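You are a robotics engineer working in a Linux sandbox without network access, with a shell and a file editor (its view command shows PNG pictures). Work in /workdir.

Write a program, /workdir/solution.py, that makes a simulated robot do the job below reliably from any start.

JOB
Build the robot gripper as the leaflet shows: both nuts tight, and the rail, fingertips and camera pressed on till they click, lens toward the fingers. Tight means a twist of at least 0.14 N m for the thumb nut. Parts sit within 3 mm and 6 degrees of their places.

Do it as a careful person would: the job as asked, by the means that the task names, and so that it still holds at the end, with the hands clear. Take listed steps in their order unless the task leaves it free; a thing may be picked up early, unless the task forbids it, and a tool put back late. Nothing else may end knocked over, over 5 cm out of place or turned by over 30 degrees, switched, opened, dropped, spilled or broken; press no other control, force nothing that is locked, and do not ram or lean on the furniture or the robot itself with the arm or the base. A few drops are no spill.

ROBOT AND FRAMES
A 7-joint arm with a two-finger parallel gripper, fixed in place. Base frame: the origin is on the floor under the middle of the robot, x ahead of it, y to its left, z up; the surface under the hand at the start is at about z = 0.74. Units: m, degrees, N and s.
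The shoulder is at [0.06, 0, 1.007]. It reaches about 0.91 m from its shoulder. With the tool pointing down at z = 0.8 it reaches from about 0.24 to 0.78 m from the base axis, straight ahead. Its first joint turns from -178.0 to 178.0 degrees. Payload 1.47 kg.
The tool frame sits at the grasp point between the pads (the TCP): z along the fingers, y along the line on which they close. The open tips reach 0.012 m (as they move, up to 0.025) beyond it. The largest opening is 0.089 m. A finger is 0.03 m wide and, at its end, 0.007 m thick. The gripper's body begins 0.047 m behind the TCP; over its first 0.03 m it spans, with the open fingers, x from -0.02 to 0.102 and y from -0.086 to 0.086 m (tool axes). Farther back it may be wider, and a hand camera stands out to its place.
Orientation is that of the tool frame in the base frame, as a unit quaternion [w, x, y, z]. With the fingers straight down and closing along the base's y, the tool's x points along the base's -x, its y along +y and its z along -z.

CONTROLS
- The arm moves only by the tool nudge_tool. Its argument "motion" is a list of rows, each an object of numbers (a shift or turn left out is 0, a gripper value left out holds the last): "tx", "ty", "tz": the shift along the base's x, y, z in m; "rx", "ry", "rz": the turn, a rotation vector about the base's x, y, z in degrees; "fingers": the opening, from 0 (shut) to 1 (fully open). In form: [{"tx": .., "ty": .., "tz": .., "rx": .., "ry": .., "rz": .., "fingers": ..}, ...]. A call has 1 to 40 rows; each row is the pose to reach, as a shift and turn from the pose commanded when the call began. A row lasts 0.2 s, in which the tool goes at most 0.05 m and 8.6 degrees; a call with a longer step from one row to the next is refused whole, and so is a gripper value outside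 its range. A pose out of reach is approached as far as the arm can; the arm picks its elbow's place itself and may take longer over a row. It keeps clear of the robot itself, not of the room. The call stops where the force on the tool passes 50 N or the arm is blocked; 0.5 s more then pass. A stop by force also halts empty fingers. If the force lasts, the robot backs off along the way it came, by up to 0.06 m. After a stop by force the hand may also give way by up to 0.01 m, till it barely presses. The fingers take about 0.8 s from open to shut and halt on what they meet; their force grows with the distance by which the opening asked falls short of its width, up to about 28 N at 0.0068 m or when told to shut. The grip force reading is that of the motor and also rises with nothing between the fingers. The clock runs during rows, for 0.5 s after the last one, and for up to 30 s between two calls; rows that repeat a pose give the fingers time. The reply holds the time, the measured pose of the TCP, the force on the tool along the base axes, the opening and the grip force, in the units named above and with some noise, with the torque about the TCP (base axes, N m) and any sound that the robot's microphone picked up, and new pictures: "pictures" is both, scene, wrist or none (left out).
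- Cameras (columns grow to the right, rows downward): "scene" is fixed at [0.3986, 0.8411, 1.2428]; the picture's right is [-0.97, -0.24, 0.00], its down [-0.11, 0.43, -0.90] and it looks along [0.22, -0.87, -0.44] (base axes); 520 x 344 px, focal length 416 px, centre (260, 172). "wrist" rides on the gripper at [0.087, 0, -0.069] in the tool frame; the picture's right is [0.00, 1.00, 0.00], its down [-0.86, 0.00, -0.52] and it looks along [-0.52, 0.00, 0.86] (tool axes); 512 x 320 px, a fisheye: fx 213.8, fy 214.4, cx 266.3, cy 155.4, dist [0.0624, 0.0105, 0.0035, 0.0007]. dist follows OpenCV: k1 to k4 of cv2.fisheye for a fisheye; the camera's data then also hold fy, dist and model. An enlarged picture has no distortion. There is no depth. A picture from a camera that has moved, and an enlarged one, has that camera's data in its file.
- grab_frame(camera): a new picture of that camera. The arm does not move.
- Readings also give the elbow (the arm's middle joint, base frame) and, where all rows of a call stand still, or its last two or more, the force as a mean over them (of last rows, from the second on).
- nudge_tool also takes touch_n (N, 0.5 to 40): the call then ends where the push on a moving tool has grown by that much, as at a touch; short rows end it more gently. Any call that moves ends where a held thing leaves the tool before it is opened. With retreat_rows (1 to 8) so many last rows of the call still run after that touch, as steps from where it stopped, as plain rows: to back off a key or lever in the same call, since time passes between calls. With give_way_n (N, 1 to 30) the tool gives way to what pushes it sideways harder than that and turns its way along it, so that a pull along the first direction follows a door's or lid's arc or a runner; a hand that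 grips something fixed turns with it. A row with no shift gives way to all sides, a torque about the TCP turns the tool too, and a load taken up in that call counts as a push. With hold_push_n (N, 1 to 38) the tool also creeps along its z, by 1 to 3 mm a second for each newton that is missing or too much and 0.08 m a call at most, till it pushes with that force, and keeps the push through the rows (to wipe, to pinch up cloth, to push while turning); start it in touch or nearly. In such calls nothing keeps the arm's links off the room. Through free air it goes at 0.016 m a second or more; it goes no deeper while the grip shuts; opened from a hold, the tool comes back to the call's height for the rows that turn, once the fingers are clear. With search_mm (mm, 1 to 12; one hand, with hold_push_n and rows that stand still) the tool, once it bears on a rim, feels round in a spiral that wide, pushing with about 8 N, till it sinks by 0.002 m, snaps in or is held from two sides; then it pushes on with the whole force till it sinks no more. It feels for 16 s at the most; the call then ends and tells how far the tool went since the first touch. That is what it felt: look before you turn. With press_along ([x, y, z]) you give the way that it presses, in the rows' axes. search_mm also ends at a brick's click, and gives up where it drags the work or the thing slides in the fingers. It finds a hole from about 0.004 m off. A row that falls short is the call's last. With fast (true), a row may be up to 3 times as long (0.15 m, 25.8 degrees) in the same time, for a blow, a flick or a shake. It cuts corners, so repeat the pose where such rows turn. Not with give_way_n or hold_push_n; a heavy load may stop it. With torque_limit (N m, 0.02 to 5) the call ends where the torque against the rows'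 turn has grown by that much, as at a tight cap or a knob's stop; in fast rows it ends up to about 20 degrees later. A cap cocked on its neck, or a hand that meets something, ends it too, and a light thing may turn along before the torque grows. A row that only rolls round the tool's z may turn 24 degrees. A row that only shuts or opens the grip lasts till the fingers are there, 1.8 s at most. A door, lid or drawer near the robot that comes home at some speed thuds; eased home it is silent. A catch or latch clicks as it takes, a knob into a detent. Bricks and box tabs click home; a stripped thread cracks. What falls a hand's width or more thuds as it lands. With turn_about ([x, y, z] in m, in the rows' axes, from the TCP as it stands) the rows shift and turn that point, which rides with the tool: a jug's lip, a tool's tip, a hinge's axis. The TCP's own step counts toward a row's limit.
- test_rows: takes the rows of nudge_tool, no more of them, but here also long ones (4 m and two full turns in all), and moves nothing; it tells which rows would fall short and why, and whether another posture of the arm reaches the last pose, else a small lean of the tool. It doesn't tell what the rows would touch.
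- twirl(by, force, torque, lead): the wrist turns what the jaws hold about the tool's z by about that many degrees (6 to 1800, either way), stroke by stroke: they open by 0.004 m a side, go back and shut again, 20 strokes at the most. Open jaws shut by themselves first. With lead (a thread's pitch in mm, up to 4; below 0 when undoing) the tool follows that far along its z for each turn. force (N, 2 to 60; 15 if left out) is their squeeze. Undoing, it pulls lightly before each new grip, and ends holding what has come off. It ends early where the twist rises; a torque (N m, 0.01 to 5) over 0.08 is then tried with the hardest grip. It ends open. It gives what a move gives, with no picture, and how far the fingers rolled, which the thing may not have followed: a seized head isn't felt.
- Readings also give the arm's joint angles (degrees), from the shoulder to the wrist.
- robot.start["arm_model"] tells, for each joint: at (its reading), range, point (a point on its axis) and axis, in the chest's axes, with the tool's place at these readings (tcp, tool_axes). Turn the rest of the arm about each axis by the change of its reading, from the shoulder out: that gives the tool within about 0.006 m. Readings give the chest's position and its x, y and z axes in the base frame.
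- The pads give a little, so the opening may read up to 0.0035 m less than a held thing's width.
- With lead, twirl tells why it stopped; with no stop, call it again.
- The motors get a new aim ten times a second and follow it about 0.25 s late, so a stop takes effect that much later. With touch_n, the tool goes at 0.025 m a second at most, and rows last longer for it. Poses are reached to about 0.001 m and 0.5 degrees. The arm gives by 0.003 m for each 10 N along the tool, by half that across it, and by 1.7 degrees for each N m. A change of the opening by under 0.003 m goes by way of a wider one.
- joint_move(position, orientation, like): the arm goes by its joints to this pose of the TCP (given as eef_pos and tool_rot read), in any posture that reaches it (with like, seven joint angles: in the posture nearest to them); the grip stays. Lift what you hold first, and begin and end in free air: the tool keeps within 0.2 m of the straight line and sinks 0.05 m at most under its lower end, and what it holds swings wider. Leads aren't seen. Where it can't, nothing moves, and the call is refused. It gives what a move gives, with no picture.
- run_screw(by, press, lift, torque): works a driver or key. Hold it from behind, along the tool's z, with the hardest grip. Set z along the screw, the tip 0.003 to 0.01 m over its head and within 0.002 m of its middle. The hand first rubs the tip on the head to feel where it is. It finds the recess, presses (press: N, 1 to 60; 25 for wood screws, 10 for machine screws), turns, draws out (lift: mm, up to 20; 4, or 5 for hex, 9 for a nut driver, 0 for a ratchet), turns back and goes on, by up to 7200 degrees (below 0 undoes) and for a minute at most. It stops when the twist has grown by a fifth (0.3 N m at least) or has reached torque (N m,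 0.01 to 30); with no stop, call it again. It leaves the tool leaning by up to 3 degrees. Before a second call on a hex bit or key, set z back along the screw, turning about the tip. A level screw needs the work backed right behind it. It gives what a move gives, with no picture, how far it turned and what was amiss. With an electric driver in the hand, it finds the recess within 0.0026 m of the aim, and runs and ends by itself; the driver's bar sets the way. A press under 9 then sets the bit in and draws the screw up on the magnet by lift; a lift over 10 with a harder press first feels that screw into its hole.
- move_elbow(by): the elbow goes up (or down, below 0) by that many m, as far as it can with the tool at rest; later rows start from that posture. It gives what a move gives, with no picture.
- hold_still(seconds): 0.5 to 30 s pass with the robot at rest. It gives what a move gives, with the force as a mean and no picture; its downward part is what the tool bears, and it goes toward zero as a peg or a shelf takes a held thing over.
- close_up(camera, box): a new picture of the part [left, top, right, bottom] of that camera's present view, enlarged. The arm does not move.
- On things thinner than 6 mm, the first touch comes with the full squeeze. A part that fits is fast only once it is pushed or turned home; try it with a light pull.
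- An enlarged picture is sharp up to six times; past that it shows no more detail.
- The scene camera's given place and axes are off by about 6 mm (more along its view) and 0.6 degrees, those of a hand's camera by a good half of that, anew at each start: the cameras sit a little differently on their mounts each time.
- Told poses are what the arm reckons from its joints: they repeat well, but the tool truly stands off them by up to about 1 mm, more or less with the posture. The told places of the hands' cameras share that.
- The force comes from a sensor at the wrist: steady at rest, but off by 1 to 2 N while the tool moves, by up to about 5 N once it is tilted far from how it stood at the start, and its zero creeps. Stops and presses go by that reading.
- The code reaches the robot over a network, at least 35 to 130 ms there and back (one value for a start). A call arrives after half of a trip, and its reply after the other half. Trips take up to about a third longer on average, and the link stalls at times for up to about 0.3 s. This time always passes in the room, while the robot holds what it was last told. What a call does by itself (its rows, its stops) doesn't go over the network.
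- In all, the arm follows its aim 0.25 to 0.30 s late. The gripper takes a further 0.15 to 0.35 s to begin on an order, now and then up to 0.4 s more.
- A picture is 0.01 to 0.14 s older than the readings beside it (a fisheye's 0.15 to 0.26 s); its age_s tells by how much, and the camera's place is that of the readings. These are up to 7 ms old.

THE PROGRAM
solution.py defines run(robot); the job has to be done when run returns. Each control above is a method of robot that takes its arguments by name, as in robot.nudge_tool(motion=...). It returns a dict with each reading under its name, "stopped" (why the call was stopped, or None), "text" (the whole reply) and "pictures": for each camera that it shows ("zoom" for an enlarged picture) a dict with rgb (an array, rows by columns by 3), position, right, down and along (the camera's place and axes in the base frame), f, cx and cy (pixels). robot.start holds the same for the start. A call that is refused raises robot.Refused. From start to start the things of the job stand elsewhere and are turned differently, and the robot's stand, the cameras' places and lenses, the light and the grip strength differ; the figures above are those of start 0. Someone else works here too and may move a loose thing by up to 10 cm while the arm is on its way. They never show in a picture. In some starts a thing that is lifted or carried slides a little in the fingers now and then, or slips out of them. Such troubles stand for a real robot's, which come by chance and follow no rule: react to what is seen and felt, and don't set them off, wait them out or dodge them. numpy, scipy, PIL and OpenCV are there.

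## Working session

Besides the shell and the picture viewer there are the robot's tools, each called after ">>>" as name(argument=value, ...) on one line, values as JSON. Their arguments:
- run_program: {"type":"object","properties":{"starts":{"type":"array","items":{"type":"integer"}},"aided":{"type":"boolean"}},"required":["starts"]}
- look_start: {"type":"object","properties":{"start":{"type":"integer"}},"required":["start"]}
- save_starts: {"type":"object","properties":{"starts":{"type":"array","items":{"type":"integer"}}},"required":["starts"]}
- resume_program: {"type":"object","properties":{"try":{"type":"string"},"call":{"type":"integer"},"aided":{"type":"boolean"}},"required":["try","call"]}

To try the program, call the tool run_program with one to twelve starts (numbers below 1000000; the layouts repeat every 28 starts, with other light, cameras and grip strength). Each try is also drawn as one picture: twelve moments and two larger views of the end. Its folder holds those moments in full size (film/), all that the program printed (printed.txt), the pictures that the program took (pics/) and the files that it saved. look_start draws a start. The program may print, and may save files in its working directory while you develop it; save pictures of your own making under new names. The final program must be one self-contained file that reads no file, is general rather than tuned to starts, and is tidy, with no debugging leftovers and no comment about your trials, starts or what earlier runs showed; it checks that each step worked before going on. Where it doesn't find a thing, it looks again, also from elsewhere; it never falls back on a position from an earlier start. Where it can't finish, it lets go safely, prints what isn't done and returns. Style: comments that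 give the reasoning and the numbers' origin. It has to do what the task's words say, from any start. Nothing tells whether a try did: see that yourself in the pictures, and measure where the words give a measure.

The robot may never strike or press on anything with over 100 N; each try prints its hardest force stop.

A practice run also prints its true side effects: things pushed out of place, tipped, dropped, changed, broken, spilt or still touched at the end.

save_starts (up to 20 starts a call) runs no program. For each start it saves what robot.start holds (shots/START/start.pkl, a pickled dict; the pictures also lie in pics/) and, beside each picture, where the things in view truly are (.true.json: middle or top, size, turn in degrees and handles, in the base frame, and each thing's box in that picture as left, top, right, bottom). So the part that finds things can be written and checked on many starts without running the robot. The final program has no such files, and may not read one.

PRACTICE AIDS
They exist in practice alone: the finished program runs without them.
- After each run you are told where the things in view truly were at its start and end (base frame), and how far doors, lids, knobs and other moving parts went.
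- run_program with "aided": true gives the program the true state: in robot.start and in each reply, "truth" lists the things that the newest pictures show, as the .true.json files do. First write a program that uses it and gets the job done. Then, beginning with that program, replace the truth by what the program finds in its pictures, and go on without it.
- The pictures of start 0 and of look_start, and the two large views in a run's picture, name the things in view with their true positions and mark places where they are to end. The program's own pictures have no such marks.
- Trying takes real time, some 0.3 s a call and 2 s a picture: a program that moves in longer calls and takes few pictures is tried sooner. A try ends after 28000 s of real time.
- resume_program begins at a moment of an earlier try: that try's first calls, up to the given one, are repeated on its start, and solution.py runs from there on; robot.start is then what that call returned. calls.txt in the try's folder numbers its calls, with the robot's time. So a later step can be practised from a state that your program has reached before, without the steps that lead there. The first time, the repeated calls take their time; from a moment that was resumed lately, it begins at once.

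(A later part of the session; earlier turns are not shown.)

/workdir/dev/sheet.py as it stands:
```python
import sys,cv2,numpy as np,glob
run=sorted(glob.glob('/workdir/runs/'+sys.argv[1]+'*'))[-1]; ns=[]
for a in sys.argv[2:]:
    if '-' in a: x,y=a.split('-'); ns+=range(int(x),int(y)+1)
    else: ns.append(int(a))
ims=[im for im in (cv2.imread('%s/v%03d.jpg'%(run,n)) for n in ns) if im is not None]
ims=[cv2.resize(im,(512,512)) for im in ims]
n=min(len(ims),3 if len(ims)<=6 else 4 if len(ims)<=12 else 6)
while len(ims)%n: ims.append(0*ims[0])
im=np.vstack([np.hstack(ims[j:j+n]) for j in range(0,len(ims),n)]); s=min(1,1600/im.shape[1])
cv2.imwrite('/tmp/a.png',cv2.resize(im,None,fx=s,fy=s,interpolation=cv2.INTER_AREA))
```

View /tmp/a.png

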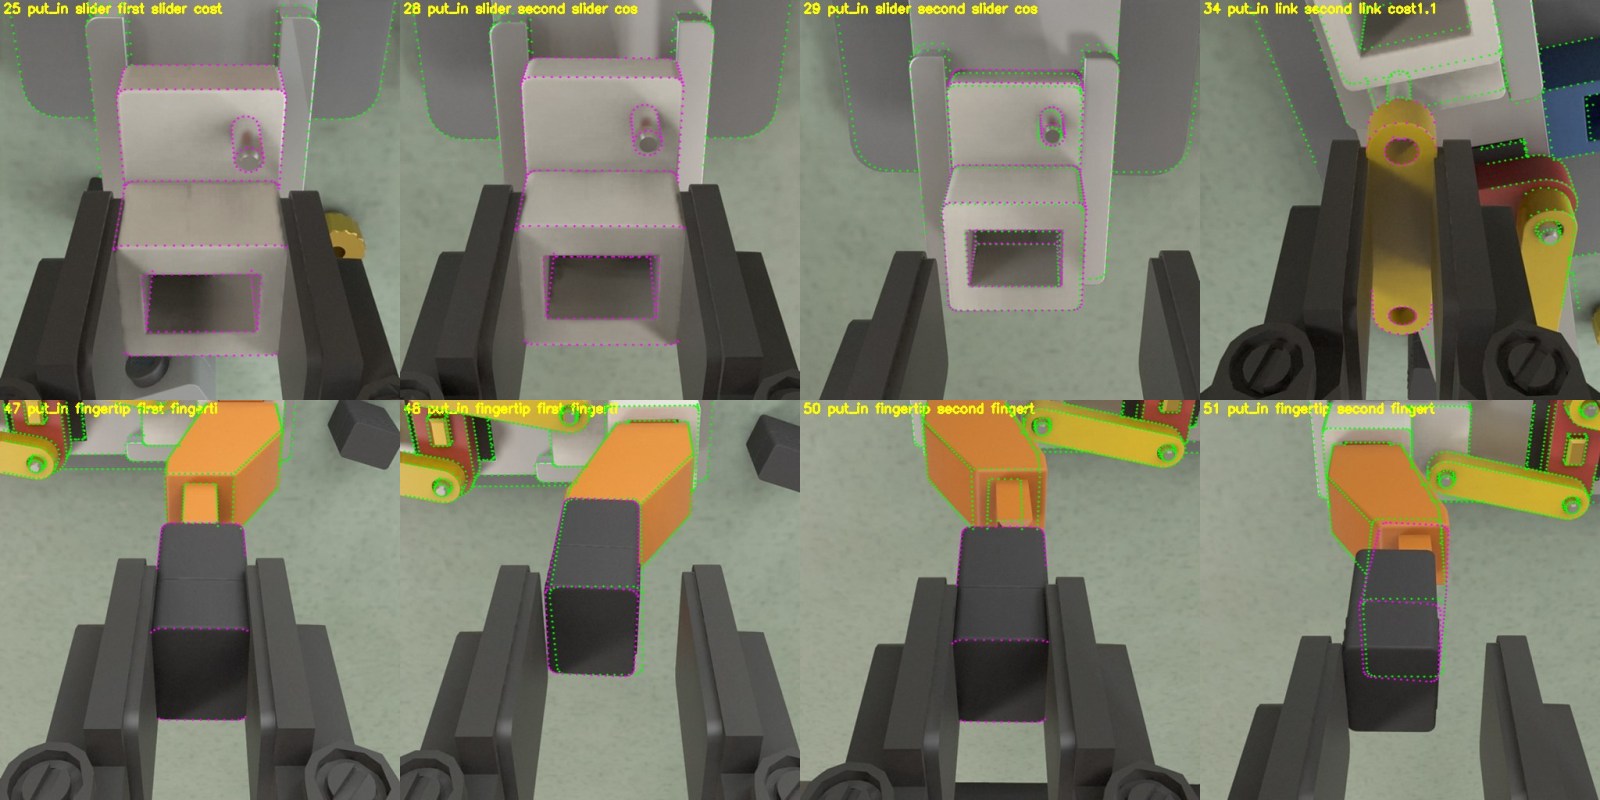

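```bash
cd /workdir; python dev/sheet.py 015_start0 17 18 19; cp /tmp/a.png /tmp/b.png; python dev/sheet.py 015_start8 16 19 20; python -c "
import cv2,numpy as np; cv2.imwrite('/tmp/a.png',np.vstack([cv2.imread('/tmp/b.png'),cv2.imread('/tmp/a.png')]))"
```

```text
(no output)
```

View /tmp/a.png

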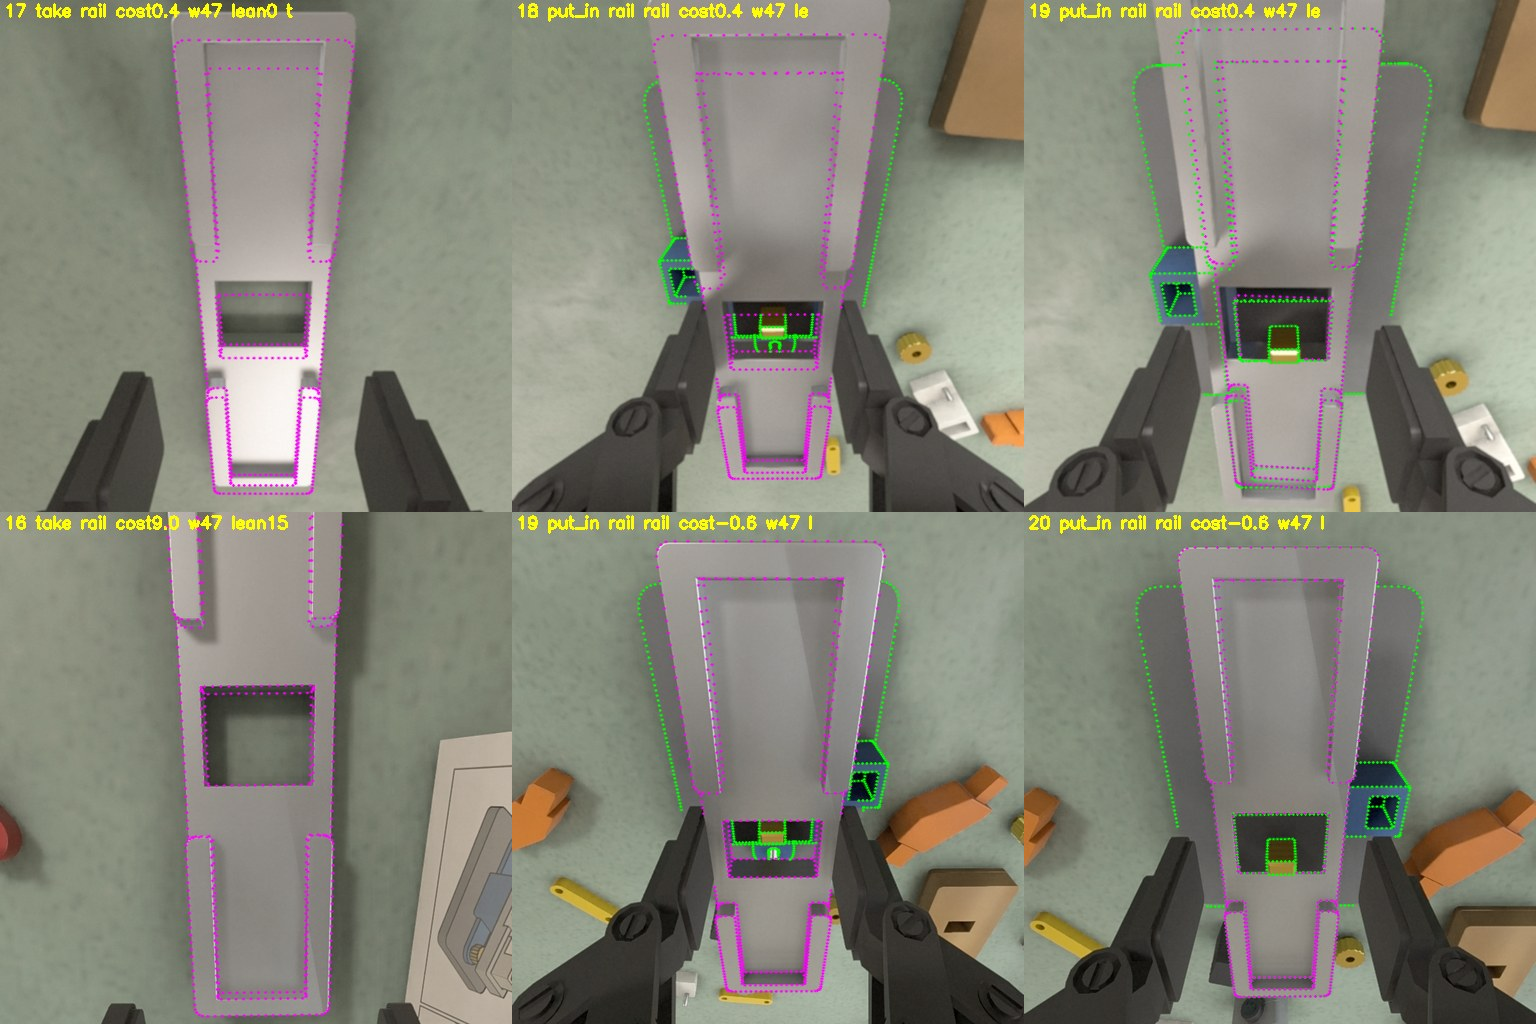

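```bash
cd /workdir && wc -l src/*.py dev/*.py && cat mk.sh
```

```text
   198 src/a_geom.py
   138 src/b_parts.py
   152 src/c_view.py
    81 src/d_hand.py
   148 src/e_arm.py
    67 src/f_table.py
   196 src/g_find.py
   121 src/h_room.py
   156 src/i_grasp.py
   184 src/j_scene.py
    90 src/k_plan.py
    27 src/l_steps.py
   141 src/m_work.py
    77 dev/ba.py
    18 dev/cam0.py
    17 dev/collect.py
    36 dev/dims.py
    24 dev/exp1.py
     6 dev/exp2.py
     6 dev/exp3.py
    22 dev/fingercal.py
     6 dev/lib.py
    14 dev/rect.py
    29 dev/scenes.py
    45 dev/shapes.py
    11 dev/sheet.py
    20 dev/t_bad.py
    16 dev/t_cal.py
    18 dev/t_det.py
    25 dev/t_det2.py
    25 dev/t_fit.py
    29 dev/t_plan.py
   106 dev/trace.py
     9 dev/truth.py
    12 dev/vlib.py
  2270 total
#!/bin/bash
# mk.sh [exp file] [RESUME state path] [UNTIL]
cd /workdir; (cat src/*.py; echo "RESUME='${2:+/workdir/$2}'; UNTIL=${3:-99}"; [ -n "$1" ] && cat dev/$1; cat dev/trace.py) > solution.py; python -m py_compile solution.py && rm -rf __pycache__
```

```bash
cd /workdir && cat src/a_geom.py src/b_parts.py
```

```text
import collections
import functools
import itertools
import math

import cv2
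import numpy as np
from scipy.spatial import ConvexHull
from scipy.spatial.transform import Rotation

MM = 1e-3
UP = np.array([0.0, 0.0, 1.0])


# ---------------------------------------------------------------------------
# Rigid motions. A pose is a 4 x 4 matrix, in metres; angles are in degrees.
# ---------------------------------------------------------------------------

def pose(rot=None, at=(0, 0, 0)):
    T = np.eye(4)
    if rot is not None:
        T[:3, :3] = rot
    T[:3, 3] = at
    return T


def turn(axis, angle):
    c, s = math.cos(math.radians(angle)), math.sin(math.radians(angle))
    return np.array({'x': [[1, 0, 0], [0, c, -s], [0, s, c]],
                     'y': [[c, 0, s], [0, 1, 0], [-s, 0, c]],
                     'z': [[c, -s, 0], [s, c, 0], [0, 0, 1]]}[axis], float)


def inverse(T):
    return pose(T[:3, :3].T, -T[:3, :3].T @ T[:3, 3])


def apply(T, points):
    return np.asarray(points) @ T[:3, :3].T + T[:3, 3]


def shifted(T, by):
    return pose(T[:3, :3], T[:3, 3] + by)


def rotvec(rot):
    return Rotation.from_matrix(rot).as_rotvec()


def twisted(T, step, about):
    """T shifted by step[:3] and turned by the rotation vector step[3:] about a point."""
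    rot = Rotation.from_rotvec(step[3:]).as_matrix()
    return pose(rot @ T[:3, :3], rot @ (T[:3, 3] - about) + about + step[:3])


def angle_between(A, B):
    cosine = (np.trace(A[:3, :3].T @ B[:3, :3]) - 1) / 2
    return math.degrees(math.acos(min(1.0, max(-1.0, cosine))))


def heading(vector):
    return math.degrees(math.atan2(vector[1], vector[0]))


def unit(v):
    return v / (np.linalg.norm(v, axis=-1, keepdims=True) + 1e-12)


# ---------------------------------------------------------------------------
# Solids: unions of convex prisms, with prisms cut out of them. Sizes in mm.
# ---------------------------------------------------------------------------

def rect(width, depth, radius=0.0, at=(0, 0), steps=4):
    """Outline of a rectangle with round corners, counter-clockwise."""
    points = []
    for k, (sx, sy) in enumerate(((1, 1), (-1, 1), (-1, -1), (1, -1))):
        for a in np.radians(90 * k + np.linspace(0, 90, steps + 1 if radius else 1)):
            p = (at[0] + sx * (width / 2 - radius) + radius * math.cos(a),
                 at[1] + sy * (depth / 2 - radius) + radius * math.sin(a))
            if not points or min(math.dist(p, points[-1]), math.dist(p, points[0])) > 1e-6:
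                points.append(p)
    return points


def disc(diameter, at=(0, 0), steps=4):
    return rect(diameter, diameter, diameter / 2, at, steps)


class Prism:
    """A convex outline drawn out along an axis; without a colour it is a hollow."""
    AXES = {'z': (0, 1, 2), 'y': (0, 2, 1), 'x': (1, 2, 0)}

    def __init__(self, outline, low, high, colour=None, axis='z'):
        self.outline = np.array(outline, float) * MM
        self.low, self.high, self.colour = low * MM, high * MM, colour
        self.frame = np.eye(3)[list(self.AXES[axis])]
        self.sides = np.roll(self.outline, -1, 0) - self.outline
        self.normals = unit(self.sides[:, ::-1] * (1, -1))
        self.offsets = (self.normals * self.outline).sum(1)

    def contains(self, points):
        local = points @ self.frame.T
        inside = (local[:, 2] > self.low) & (local[:, 2] < self.high)
        inside[inside] = (local[inside, :2] @ self.normals.T < self.offsets).all(1)
        return inside

    def corners(self):
        return np.vstack([np.c_[self.outline, np.full(len(self.outline), h)]
                          for h in (self.low, self.high)]) @ self.frame

    def edges(self):
        """Each edge as its two ends, the normals of its two faces, and whether it is rounded."""
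        for i, (p, side, n) in enumerate(zip(self.outline, self.sides, self.normals)):
            before = self.normals[i - 1]
            yield np.array([(*p, self.low), (*p, self.high), (*before, 0), (*n, 0)]) @ self.frame, before @ n > 0.9
            for h, way in ((self.low, -1), (self.high, 1)):
                yield np.array([(*p, h), (*(p + side), h), (0, 0, way), (*n, 0)]) @ self.frame, False


class Solid:
    """A shape with what vision and planning need: edge points, surface points and a voxel grid."""

    def __init__(self, prisms, spacing=1.5, voxel=0.5):
        self.prisms, self.voxel = prisms, voxel * MM
        self.corners = np.vstack([p.corners() for p in prisms if p.colour])
        self.low, self.high = self.corners.min(0), self.corners.max(0)
        self.centre = (self.low + self.high) / 2
        self.radius = np.linalg.norm(self.high - self.low) / 2
        self.sample_edges(spacing * MM)
        self.grid = None

    def material(self, points):
        """For each point the number of the prism that fills it, or -1."""
        which = np.full(len(points), -1)
        for k, prism in enumerate(self.prisms):
            which[prism.contains(points)] = k if prism.colour else -1
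        return which

    def sample_edges(self, spacing):
        rows = []
        for prism in self.prisms:
            for (a, b, n1, n2), rounded in prism.edges():
                count = max(1, round(np.linalg.norm(b - a) / spacing))
                rows += [(*(a + (b - a) * (k + 0.5) / count), *unit(b - a), *n1, *n2, rounded)
                         for k in range(count)]
        rows = np.array(rows)
        # Two faces part the space round an edge into four wedges. It is a true
        # edge of the solid where one or three of them are filled.
        point, n1, n2 = rows[:, :3], rows[:, 6:9], rows[:, 9:12]
        outward, across = unit(n1 + n2), unit(n1 - n2)
        probes = (-outward, -across, across, outward)
        filled = np.stack([self.material(point + 0.05 * MM * way) >= 0 for way in probes], 1)
        keep = filled.sum(1) % 2 == 1
        self.kept = keep
        self.points, self.tangents = point[keep], rows[keep, 3:6]
        self.n1, self.n2, self.rounded, self.filled = n1[keep], n2[keep], rows[keep, 12] > 0, filled[keep]

    def facing(self, eye):
        """Which edge points face the eye (given in the solid's frame), and which of them are outline."""
        sight = eye - self.points
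        wedge = 2 * ((sight * self.n1).sum(1) > 0) + ((sight * self.n2).sum(1) > 0)
        rows = np.arange(len(wedge))
        front = ~self.filled[rows, wedge]
        outline = front & ~self.filled[rows, 3 - wedge]
        return np.where(self.rounded, outline, front), outline

    def voxels(self):
        if self.grid is None:
            axes = [np.arange(a + self.voxel / 2, b, self.voxel) for a, b in zip(self.low, self.high)]
            grid = np.zeros([len(a) for a in axes], bool)
            for prism in self.prisms:
                order = prism.frame.argmax(1)
                u, v, w = (axes[k] for k in order)
                # Half a voxel is shaved off, so that a line of sight along a face stays free.
                shave = self.voxel * (0.5 if prism.colour else -0.5)
                plane = np.stack(np.meshgrid(u, v, indexing='ij'), -1)
                inside = (plane @ prism.normals.T < prism.offsets - shave).all(-1)
                block = inside[..., None] & (w > prism.low + shave) & (w < prism.high - shave)
                grid[block.transpose(np.argsort(order))] = bool(prism.colour)
            self.grid = np.pad(grid, 1)
        return self.grid

    def occupies(self, points):
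        grid = self.voxels()
        index = np.clip(((points - self.low) / self.voxel + 1).astype(int), 0, np.array(grid.shape) - 1)
        return grid[index[..., 0], index[..., 1], index[..., 2]]

    def hides(self, points, eye):
        """Which of the points (in the solid's frame) it hides from the eye."""
        way = unit(eye - points) + 1e-9
        a, b = (self.low - points) / way, (self.high - points) / way
        near = np.maximum(np.minimum(a, b).max(1), self.voxel)
        far = np.minimum(np.maximum(a, b).min(1), np.linalg.norm(eye - points, axis=1))
        hidden = far > near
        if hidden.any():
            along = near[hidden, None] + (far - near)[hidden, None] * np.linspace(0, 1, 28) ** 1.5
            hidden[hidden] = self.occupies(points[hidden, None] + along[..., None] * way[hidden, None]).any(1)
        return hidden


# ---------------------------------------------------------------------------
# The kit. Sizes are in mm, measured in enlarged pictures. Each part's frame has
# its origin in the middle of its underside and stands as in the leaflet, with
# x along the rail and y toward the camera post.
# ---------------------------------------------------------------------------

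def at(x=0.0, y=0.0, z=0.0, yaw=0.0):
    return pose(turn('z', yaw), np.array([x, y, z]) * MM)


class Grip:
    """Two opposite faces to hold: the axis across them, and the box (mm) that they bound."""

    def __init__(self, axis, x, y, z, cost=0.0):
        box = np.array([(-v, v) if np.isscalar(v) else v for v in (x, y, z)]) * MM
        # In the grip's frame, as in the tool's, the fingers close along y.
        rot = {'x': turn('z', 90), 'y': np.eye(3), 'z': turn('x', 90)}[axis]
        self.frame, self.cost = pose(rot, box.mean(1)), cost
        self.size = np.abs(rot.T @ np.ptp(box, axis=1))


class Kind(Solid):
    """A kind of part. Its twins are the turns that leave it the same; lies is how it is laid out."""

    def __init__(self, name, prisms, grips=(), twins=(), lies=np.eye(3), **options):
        super().__init__(prisms, **options)
        self.name, self.colour, self.grips = name, prisms[0].colour, grips
        self.twins, self.usual = [np.eye(4), *twins], self.resting(lies)

    def resting(self, rot):
        """The pose in which the part, so turned, stands on the plane z = 0 over the origin."""
        return pose(rot, (*-(rot @ self.centre)[:2], -(self.corners @ rot[2]).min()))

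    def weight_at(self):
        return self.low + (np.argwhere(self.voxels()).mean(0) - 0.5) * self.voxel

    def steadiness(self, rot):
        """By how many degrees the part, standing so turned, may tilt before it falls over."""
        arms = (self.corners - self.weight_at) @ rot.T
        feet = arms[arms[:, 2] < arms[:, 2].min() + 0.15 * MM]
        margin = -ConvexHull(feet[:, :2], qhull_options='QJ').equations[:, 2].max()
        return math.degrees(math.atan2(margin, -arms[:, 2].min()))

    def rests(self):
        """The ways in which the part can stand or lie on a table, the usual one first."""
        found = [self.usual]
        for down in ConvexHull(self.corners).equations[:, :3]:
            rot = Rotation.align_vectors([-UP], [down])[0].as_matrix()
            known = any((rest @ twin)[2, :3] @ down < -0.998 for rest in found for twin in self.twins)
            if not known and self.steadiness(rot) > 3:
                found.append(self.resting(rot))
        return found


HALF_TURN = [at(yaw=180)]
SIDES = (1, -1)

FOOT = Kind('foot', [
    Prism(rect(169.8, 110, 9.8), 2, 15.9, 'slate'),
    Prism(rect(140, 80), 0, 2, 'slate'),
    *(Prism(disc(6, (62 * s, 0)), 15.9, 31, 'pin') for s in SIDES)], twins=HALF_TURN, spacing=2.5)
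HOUSING = Kind('housing', [
    Prism(rect(149.65, 25.8, 12.9, steps=6), 0, 5.75, 'blue'),
    Prism(rect(49.75, 46.7, 2.8), 0, 35.75, 'blue'),
    Prism(rect(25.9, 43.9, 1, (0, 31.95)), 0, 23.7, 'blue'),
    Prism(rect(28.8, 34.7), 6, 35.75),
    Prism(rect(16.6, 12.4, 0, (0, 44)), 6, 23.7),
    *(Prism(disc(6.9, (62 * s, 0)), 0, 5.75) for s in SIDES)],
    [Grip('x', 24.9, 20, (8, 35.7)), Grip('y', 22, 23.4, (25, 35.7), 0.3), Grip('x', 13, (25, 53), (0, 23.7), 1),
     Grip('y', (28, 62), 12.9, (0, 5.7), 2), Grip('y', (-62, -28), 12.9, (0, 5.7), 2)], spacing=2)
NUT = Kind('nut', [
    Prism(disc(21.5, steps=6), 3.6, 13.5, 'brass'),
    Prism(disc(16.3, steps=6), 0, 3.6, 'brass'),
    Prism(disc(6.7), 0, 13.5)],
    [Grip('y', 2, 10.9, (3.6, 13.5)), Grip('z', 6, 6, (0, 13.7), 0.5)],
    [at(yaw=a) for a in range(15, 360, 15)])
SERVO = Kind('servo', [
    Prism(rect(28, 34), 0, 39.6, 'black'),
    Prism(rect(6.1, 10), 39.6, 52, 'brass')],
    [Grip('x', 14, 17, (0, 39.6)), Grip('y', 14, 17, (0, 39.6))], HALF_TURN)
RAIL = Kind('rail', [
    Prism(rect(183.75, 47.2, 2.9), 0, 9.55, 'steel'),
    *(Prism(rect(61.8, 47.2, 3.1, (60.98 * s, 0)), 9.55, 15.5, 'steel') for s in SIDES),
    Prism(rect(171.1, 31), 9.55, 15.5),
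    Prism(rect(28.75, 34.7), 0, 9.55)],
    [Grip('y', 28, 23.6, (0, 9.5)), Grip('y', (33, 88), 23.6, (0, 15.5), 2), Grip('y', (-88, -33), 23.6, (0, 15.5), 2)],
    HALF_TURN, spacing=2.5)
CRANK = Kind('crank', [
    Prism(rect(17.8, 53.9, 8.9, steps=5), 0, 9.5, 'red'),
    Prism(rect(6.5, 10.45), 0, 9.5),
    *(Prism(disc(5, (0, 18 * s)), 9.5, 19.9, 'pin') for s in SIDES)],
    [Grip('x', 8.9, 18, (0, 9.5)), Grip('y', 2, 27, (0, 9.5), 1)], HALF_TURN)
SLIDER = Kind('slider', [
    Prism(rect(48, 30.1, 2), 0, 9.75, 'white'),
    Prism(rect(28, 30.1, 2, (10, 0)), 9.75, 27.75, 'white'),
    Prism(rect(14.6, 20.5, 0, (10, 0)), 10, 27.75),
    Prism(disc(5, (-16, 8)), 9.75, 20.1, 'pin')],
    [Grip('y', (-2, 22), 15, (0, 27.7)), Grip('x', (-4, 24), 13, (11, 27.7), 0.5), Grip('x', 24, 13, (0, 9.7), 0.5),
     Grip('z', (-2, 22), 14, (0, 27.8), 0.5)])
LINK = Kind('link', [
    Prism(rect(59, 12.9, 6.45, steps=5), 0, 7.6, 'yellow'),
    *(Prism(disc(6.15, (23 * s, 0)), 0, 7.6) for s in SIDES)],
    [Grip('y', 23, 6.45, (0, 7.6)), Grip('x', 29.5, 2, (0, 7.6), 1)],
    HALF_TURN + [pose(turn(axis, 180), (0, 0, 7.6 * MM)) for axis in 'xy'])
FINGER = Kind('finger', [
    Prism([(-10.5, 17.9), (10.8, 17.9), (10.6, 38.7), (-4.5, 65.1), (-21.9, 65.1), (-21.4, 56.6)],
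          -9.9, 9.9, 'orange', 'y'),
    Prism(rect(14, 19.8), 0, 17.9, 'orange'),
    Prism(rect(8.1, 14, 0, (-13, 0)), 65.1, 83, 'orange')],
    [Grip('x', (-17, -9), 7, (66, 83)), Grip('x', 7, 9.9, (0, 17), 0.3), Grip('y', (-13, 3), 9.9, (30, 62))],
    lies=turn('x', 90))
FINGERTIP = Kind('fingertip', [
    Prism(rect(17.8, 23.9, 2.1), 0, 31.5, 'black'),
    Prism(rect(8.7, 14.6), 0, 18)],
    [Grip('x', 8.9, 10, (0, 31.5)), Grip('y', 7, 12, (0, 31.5)), Grip('z', 8, 11, (0, 31.5), 0.5)], HALF_TURN)
POST = Kind('post', [
    Prism(rect(16, 12), 0, 49.5, 'green'),
    Prism([(-6, 49.5), (6, 49.5), (20, 81.5), (8, 81.5)], -8, 8, 'green', 'x'),
    Prism(rect(10, 8.1, 0, (0, 14)), 81.5, 92.6, 'green')],
    [Grip('x', 8, (6, 15), (66, 81)), Grip('x', 8, 6, (22, 49), 0.3), Grip('x', 5, (10, 18), (82.5, 93), 0.6),
     Grip('y', 5, (10, 18), (82.5, 93), 0.8), Grip('y', 8, 6, (10, 46), 0.8)])
CAMERA = Kind('camera', [
    Prism(rect(41.6, 24, 4), 0, 30.1, 'grey'),
    Prism(disc(17.7, (0, 17.6)), -17.8, -12, 'black', 'y'),
    Prism(rect(10.6, 8.7), 0, 12)],
    [Grip('x', 20.8, 8, (0, 30)), Grip('y', 7, (-17.8, 12), (11, 24), 1.5), Grip('z', 18, 10, (0, 30.1), 0.5)])

# What stands on the table besides: the post's rack, and the leaflet, which leans back from its lower edge.
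RACK = Kind('rack', [
    Prism(rect(200, 60, 5), 0, 16, 'wood'),
    *(Prism(rect(15, 21, 0, (x, 0)), 4, 16) for x in (-50, 20))], spacing=2.5)
LEAFLET = Kind('leaflet', [Prism([(0, 0), (3, 0), (135, 264), (132, 264)], -210, 210, 'paper', 'x')],
               spacing=6, voxel=2)
POST_IN_RACK = at(75, 0, 4)
```

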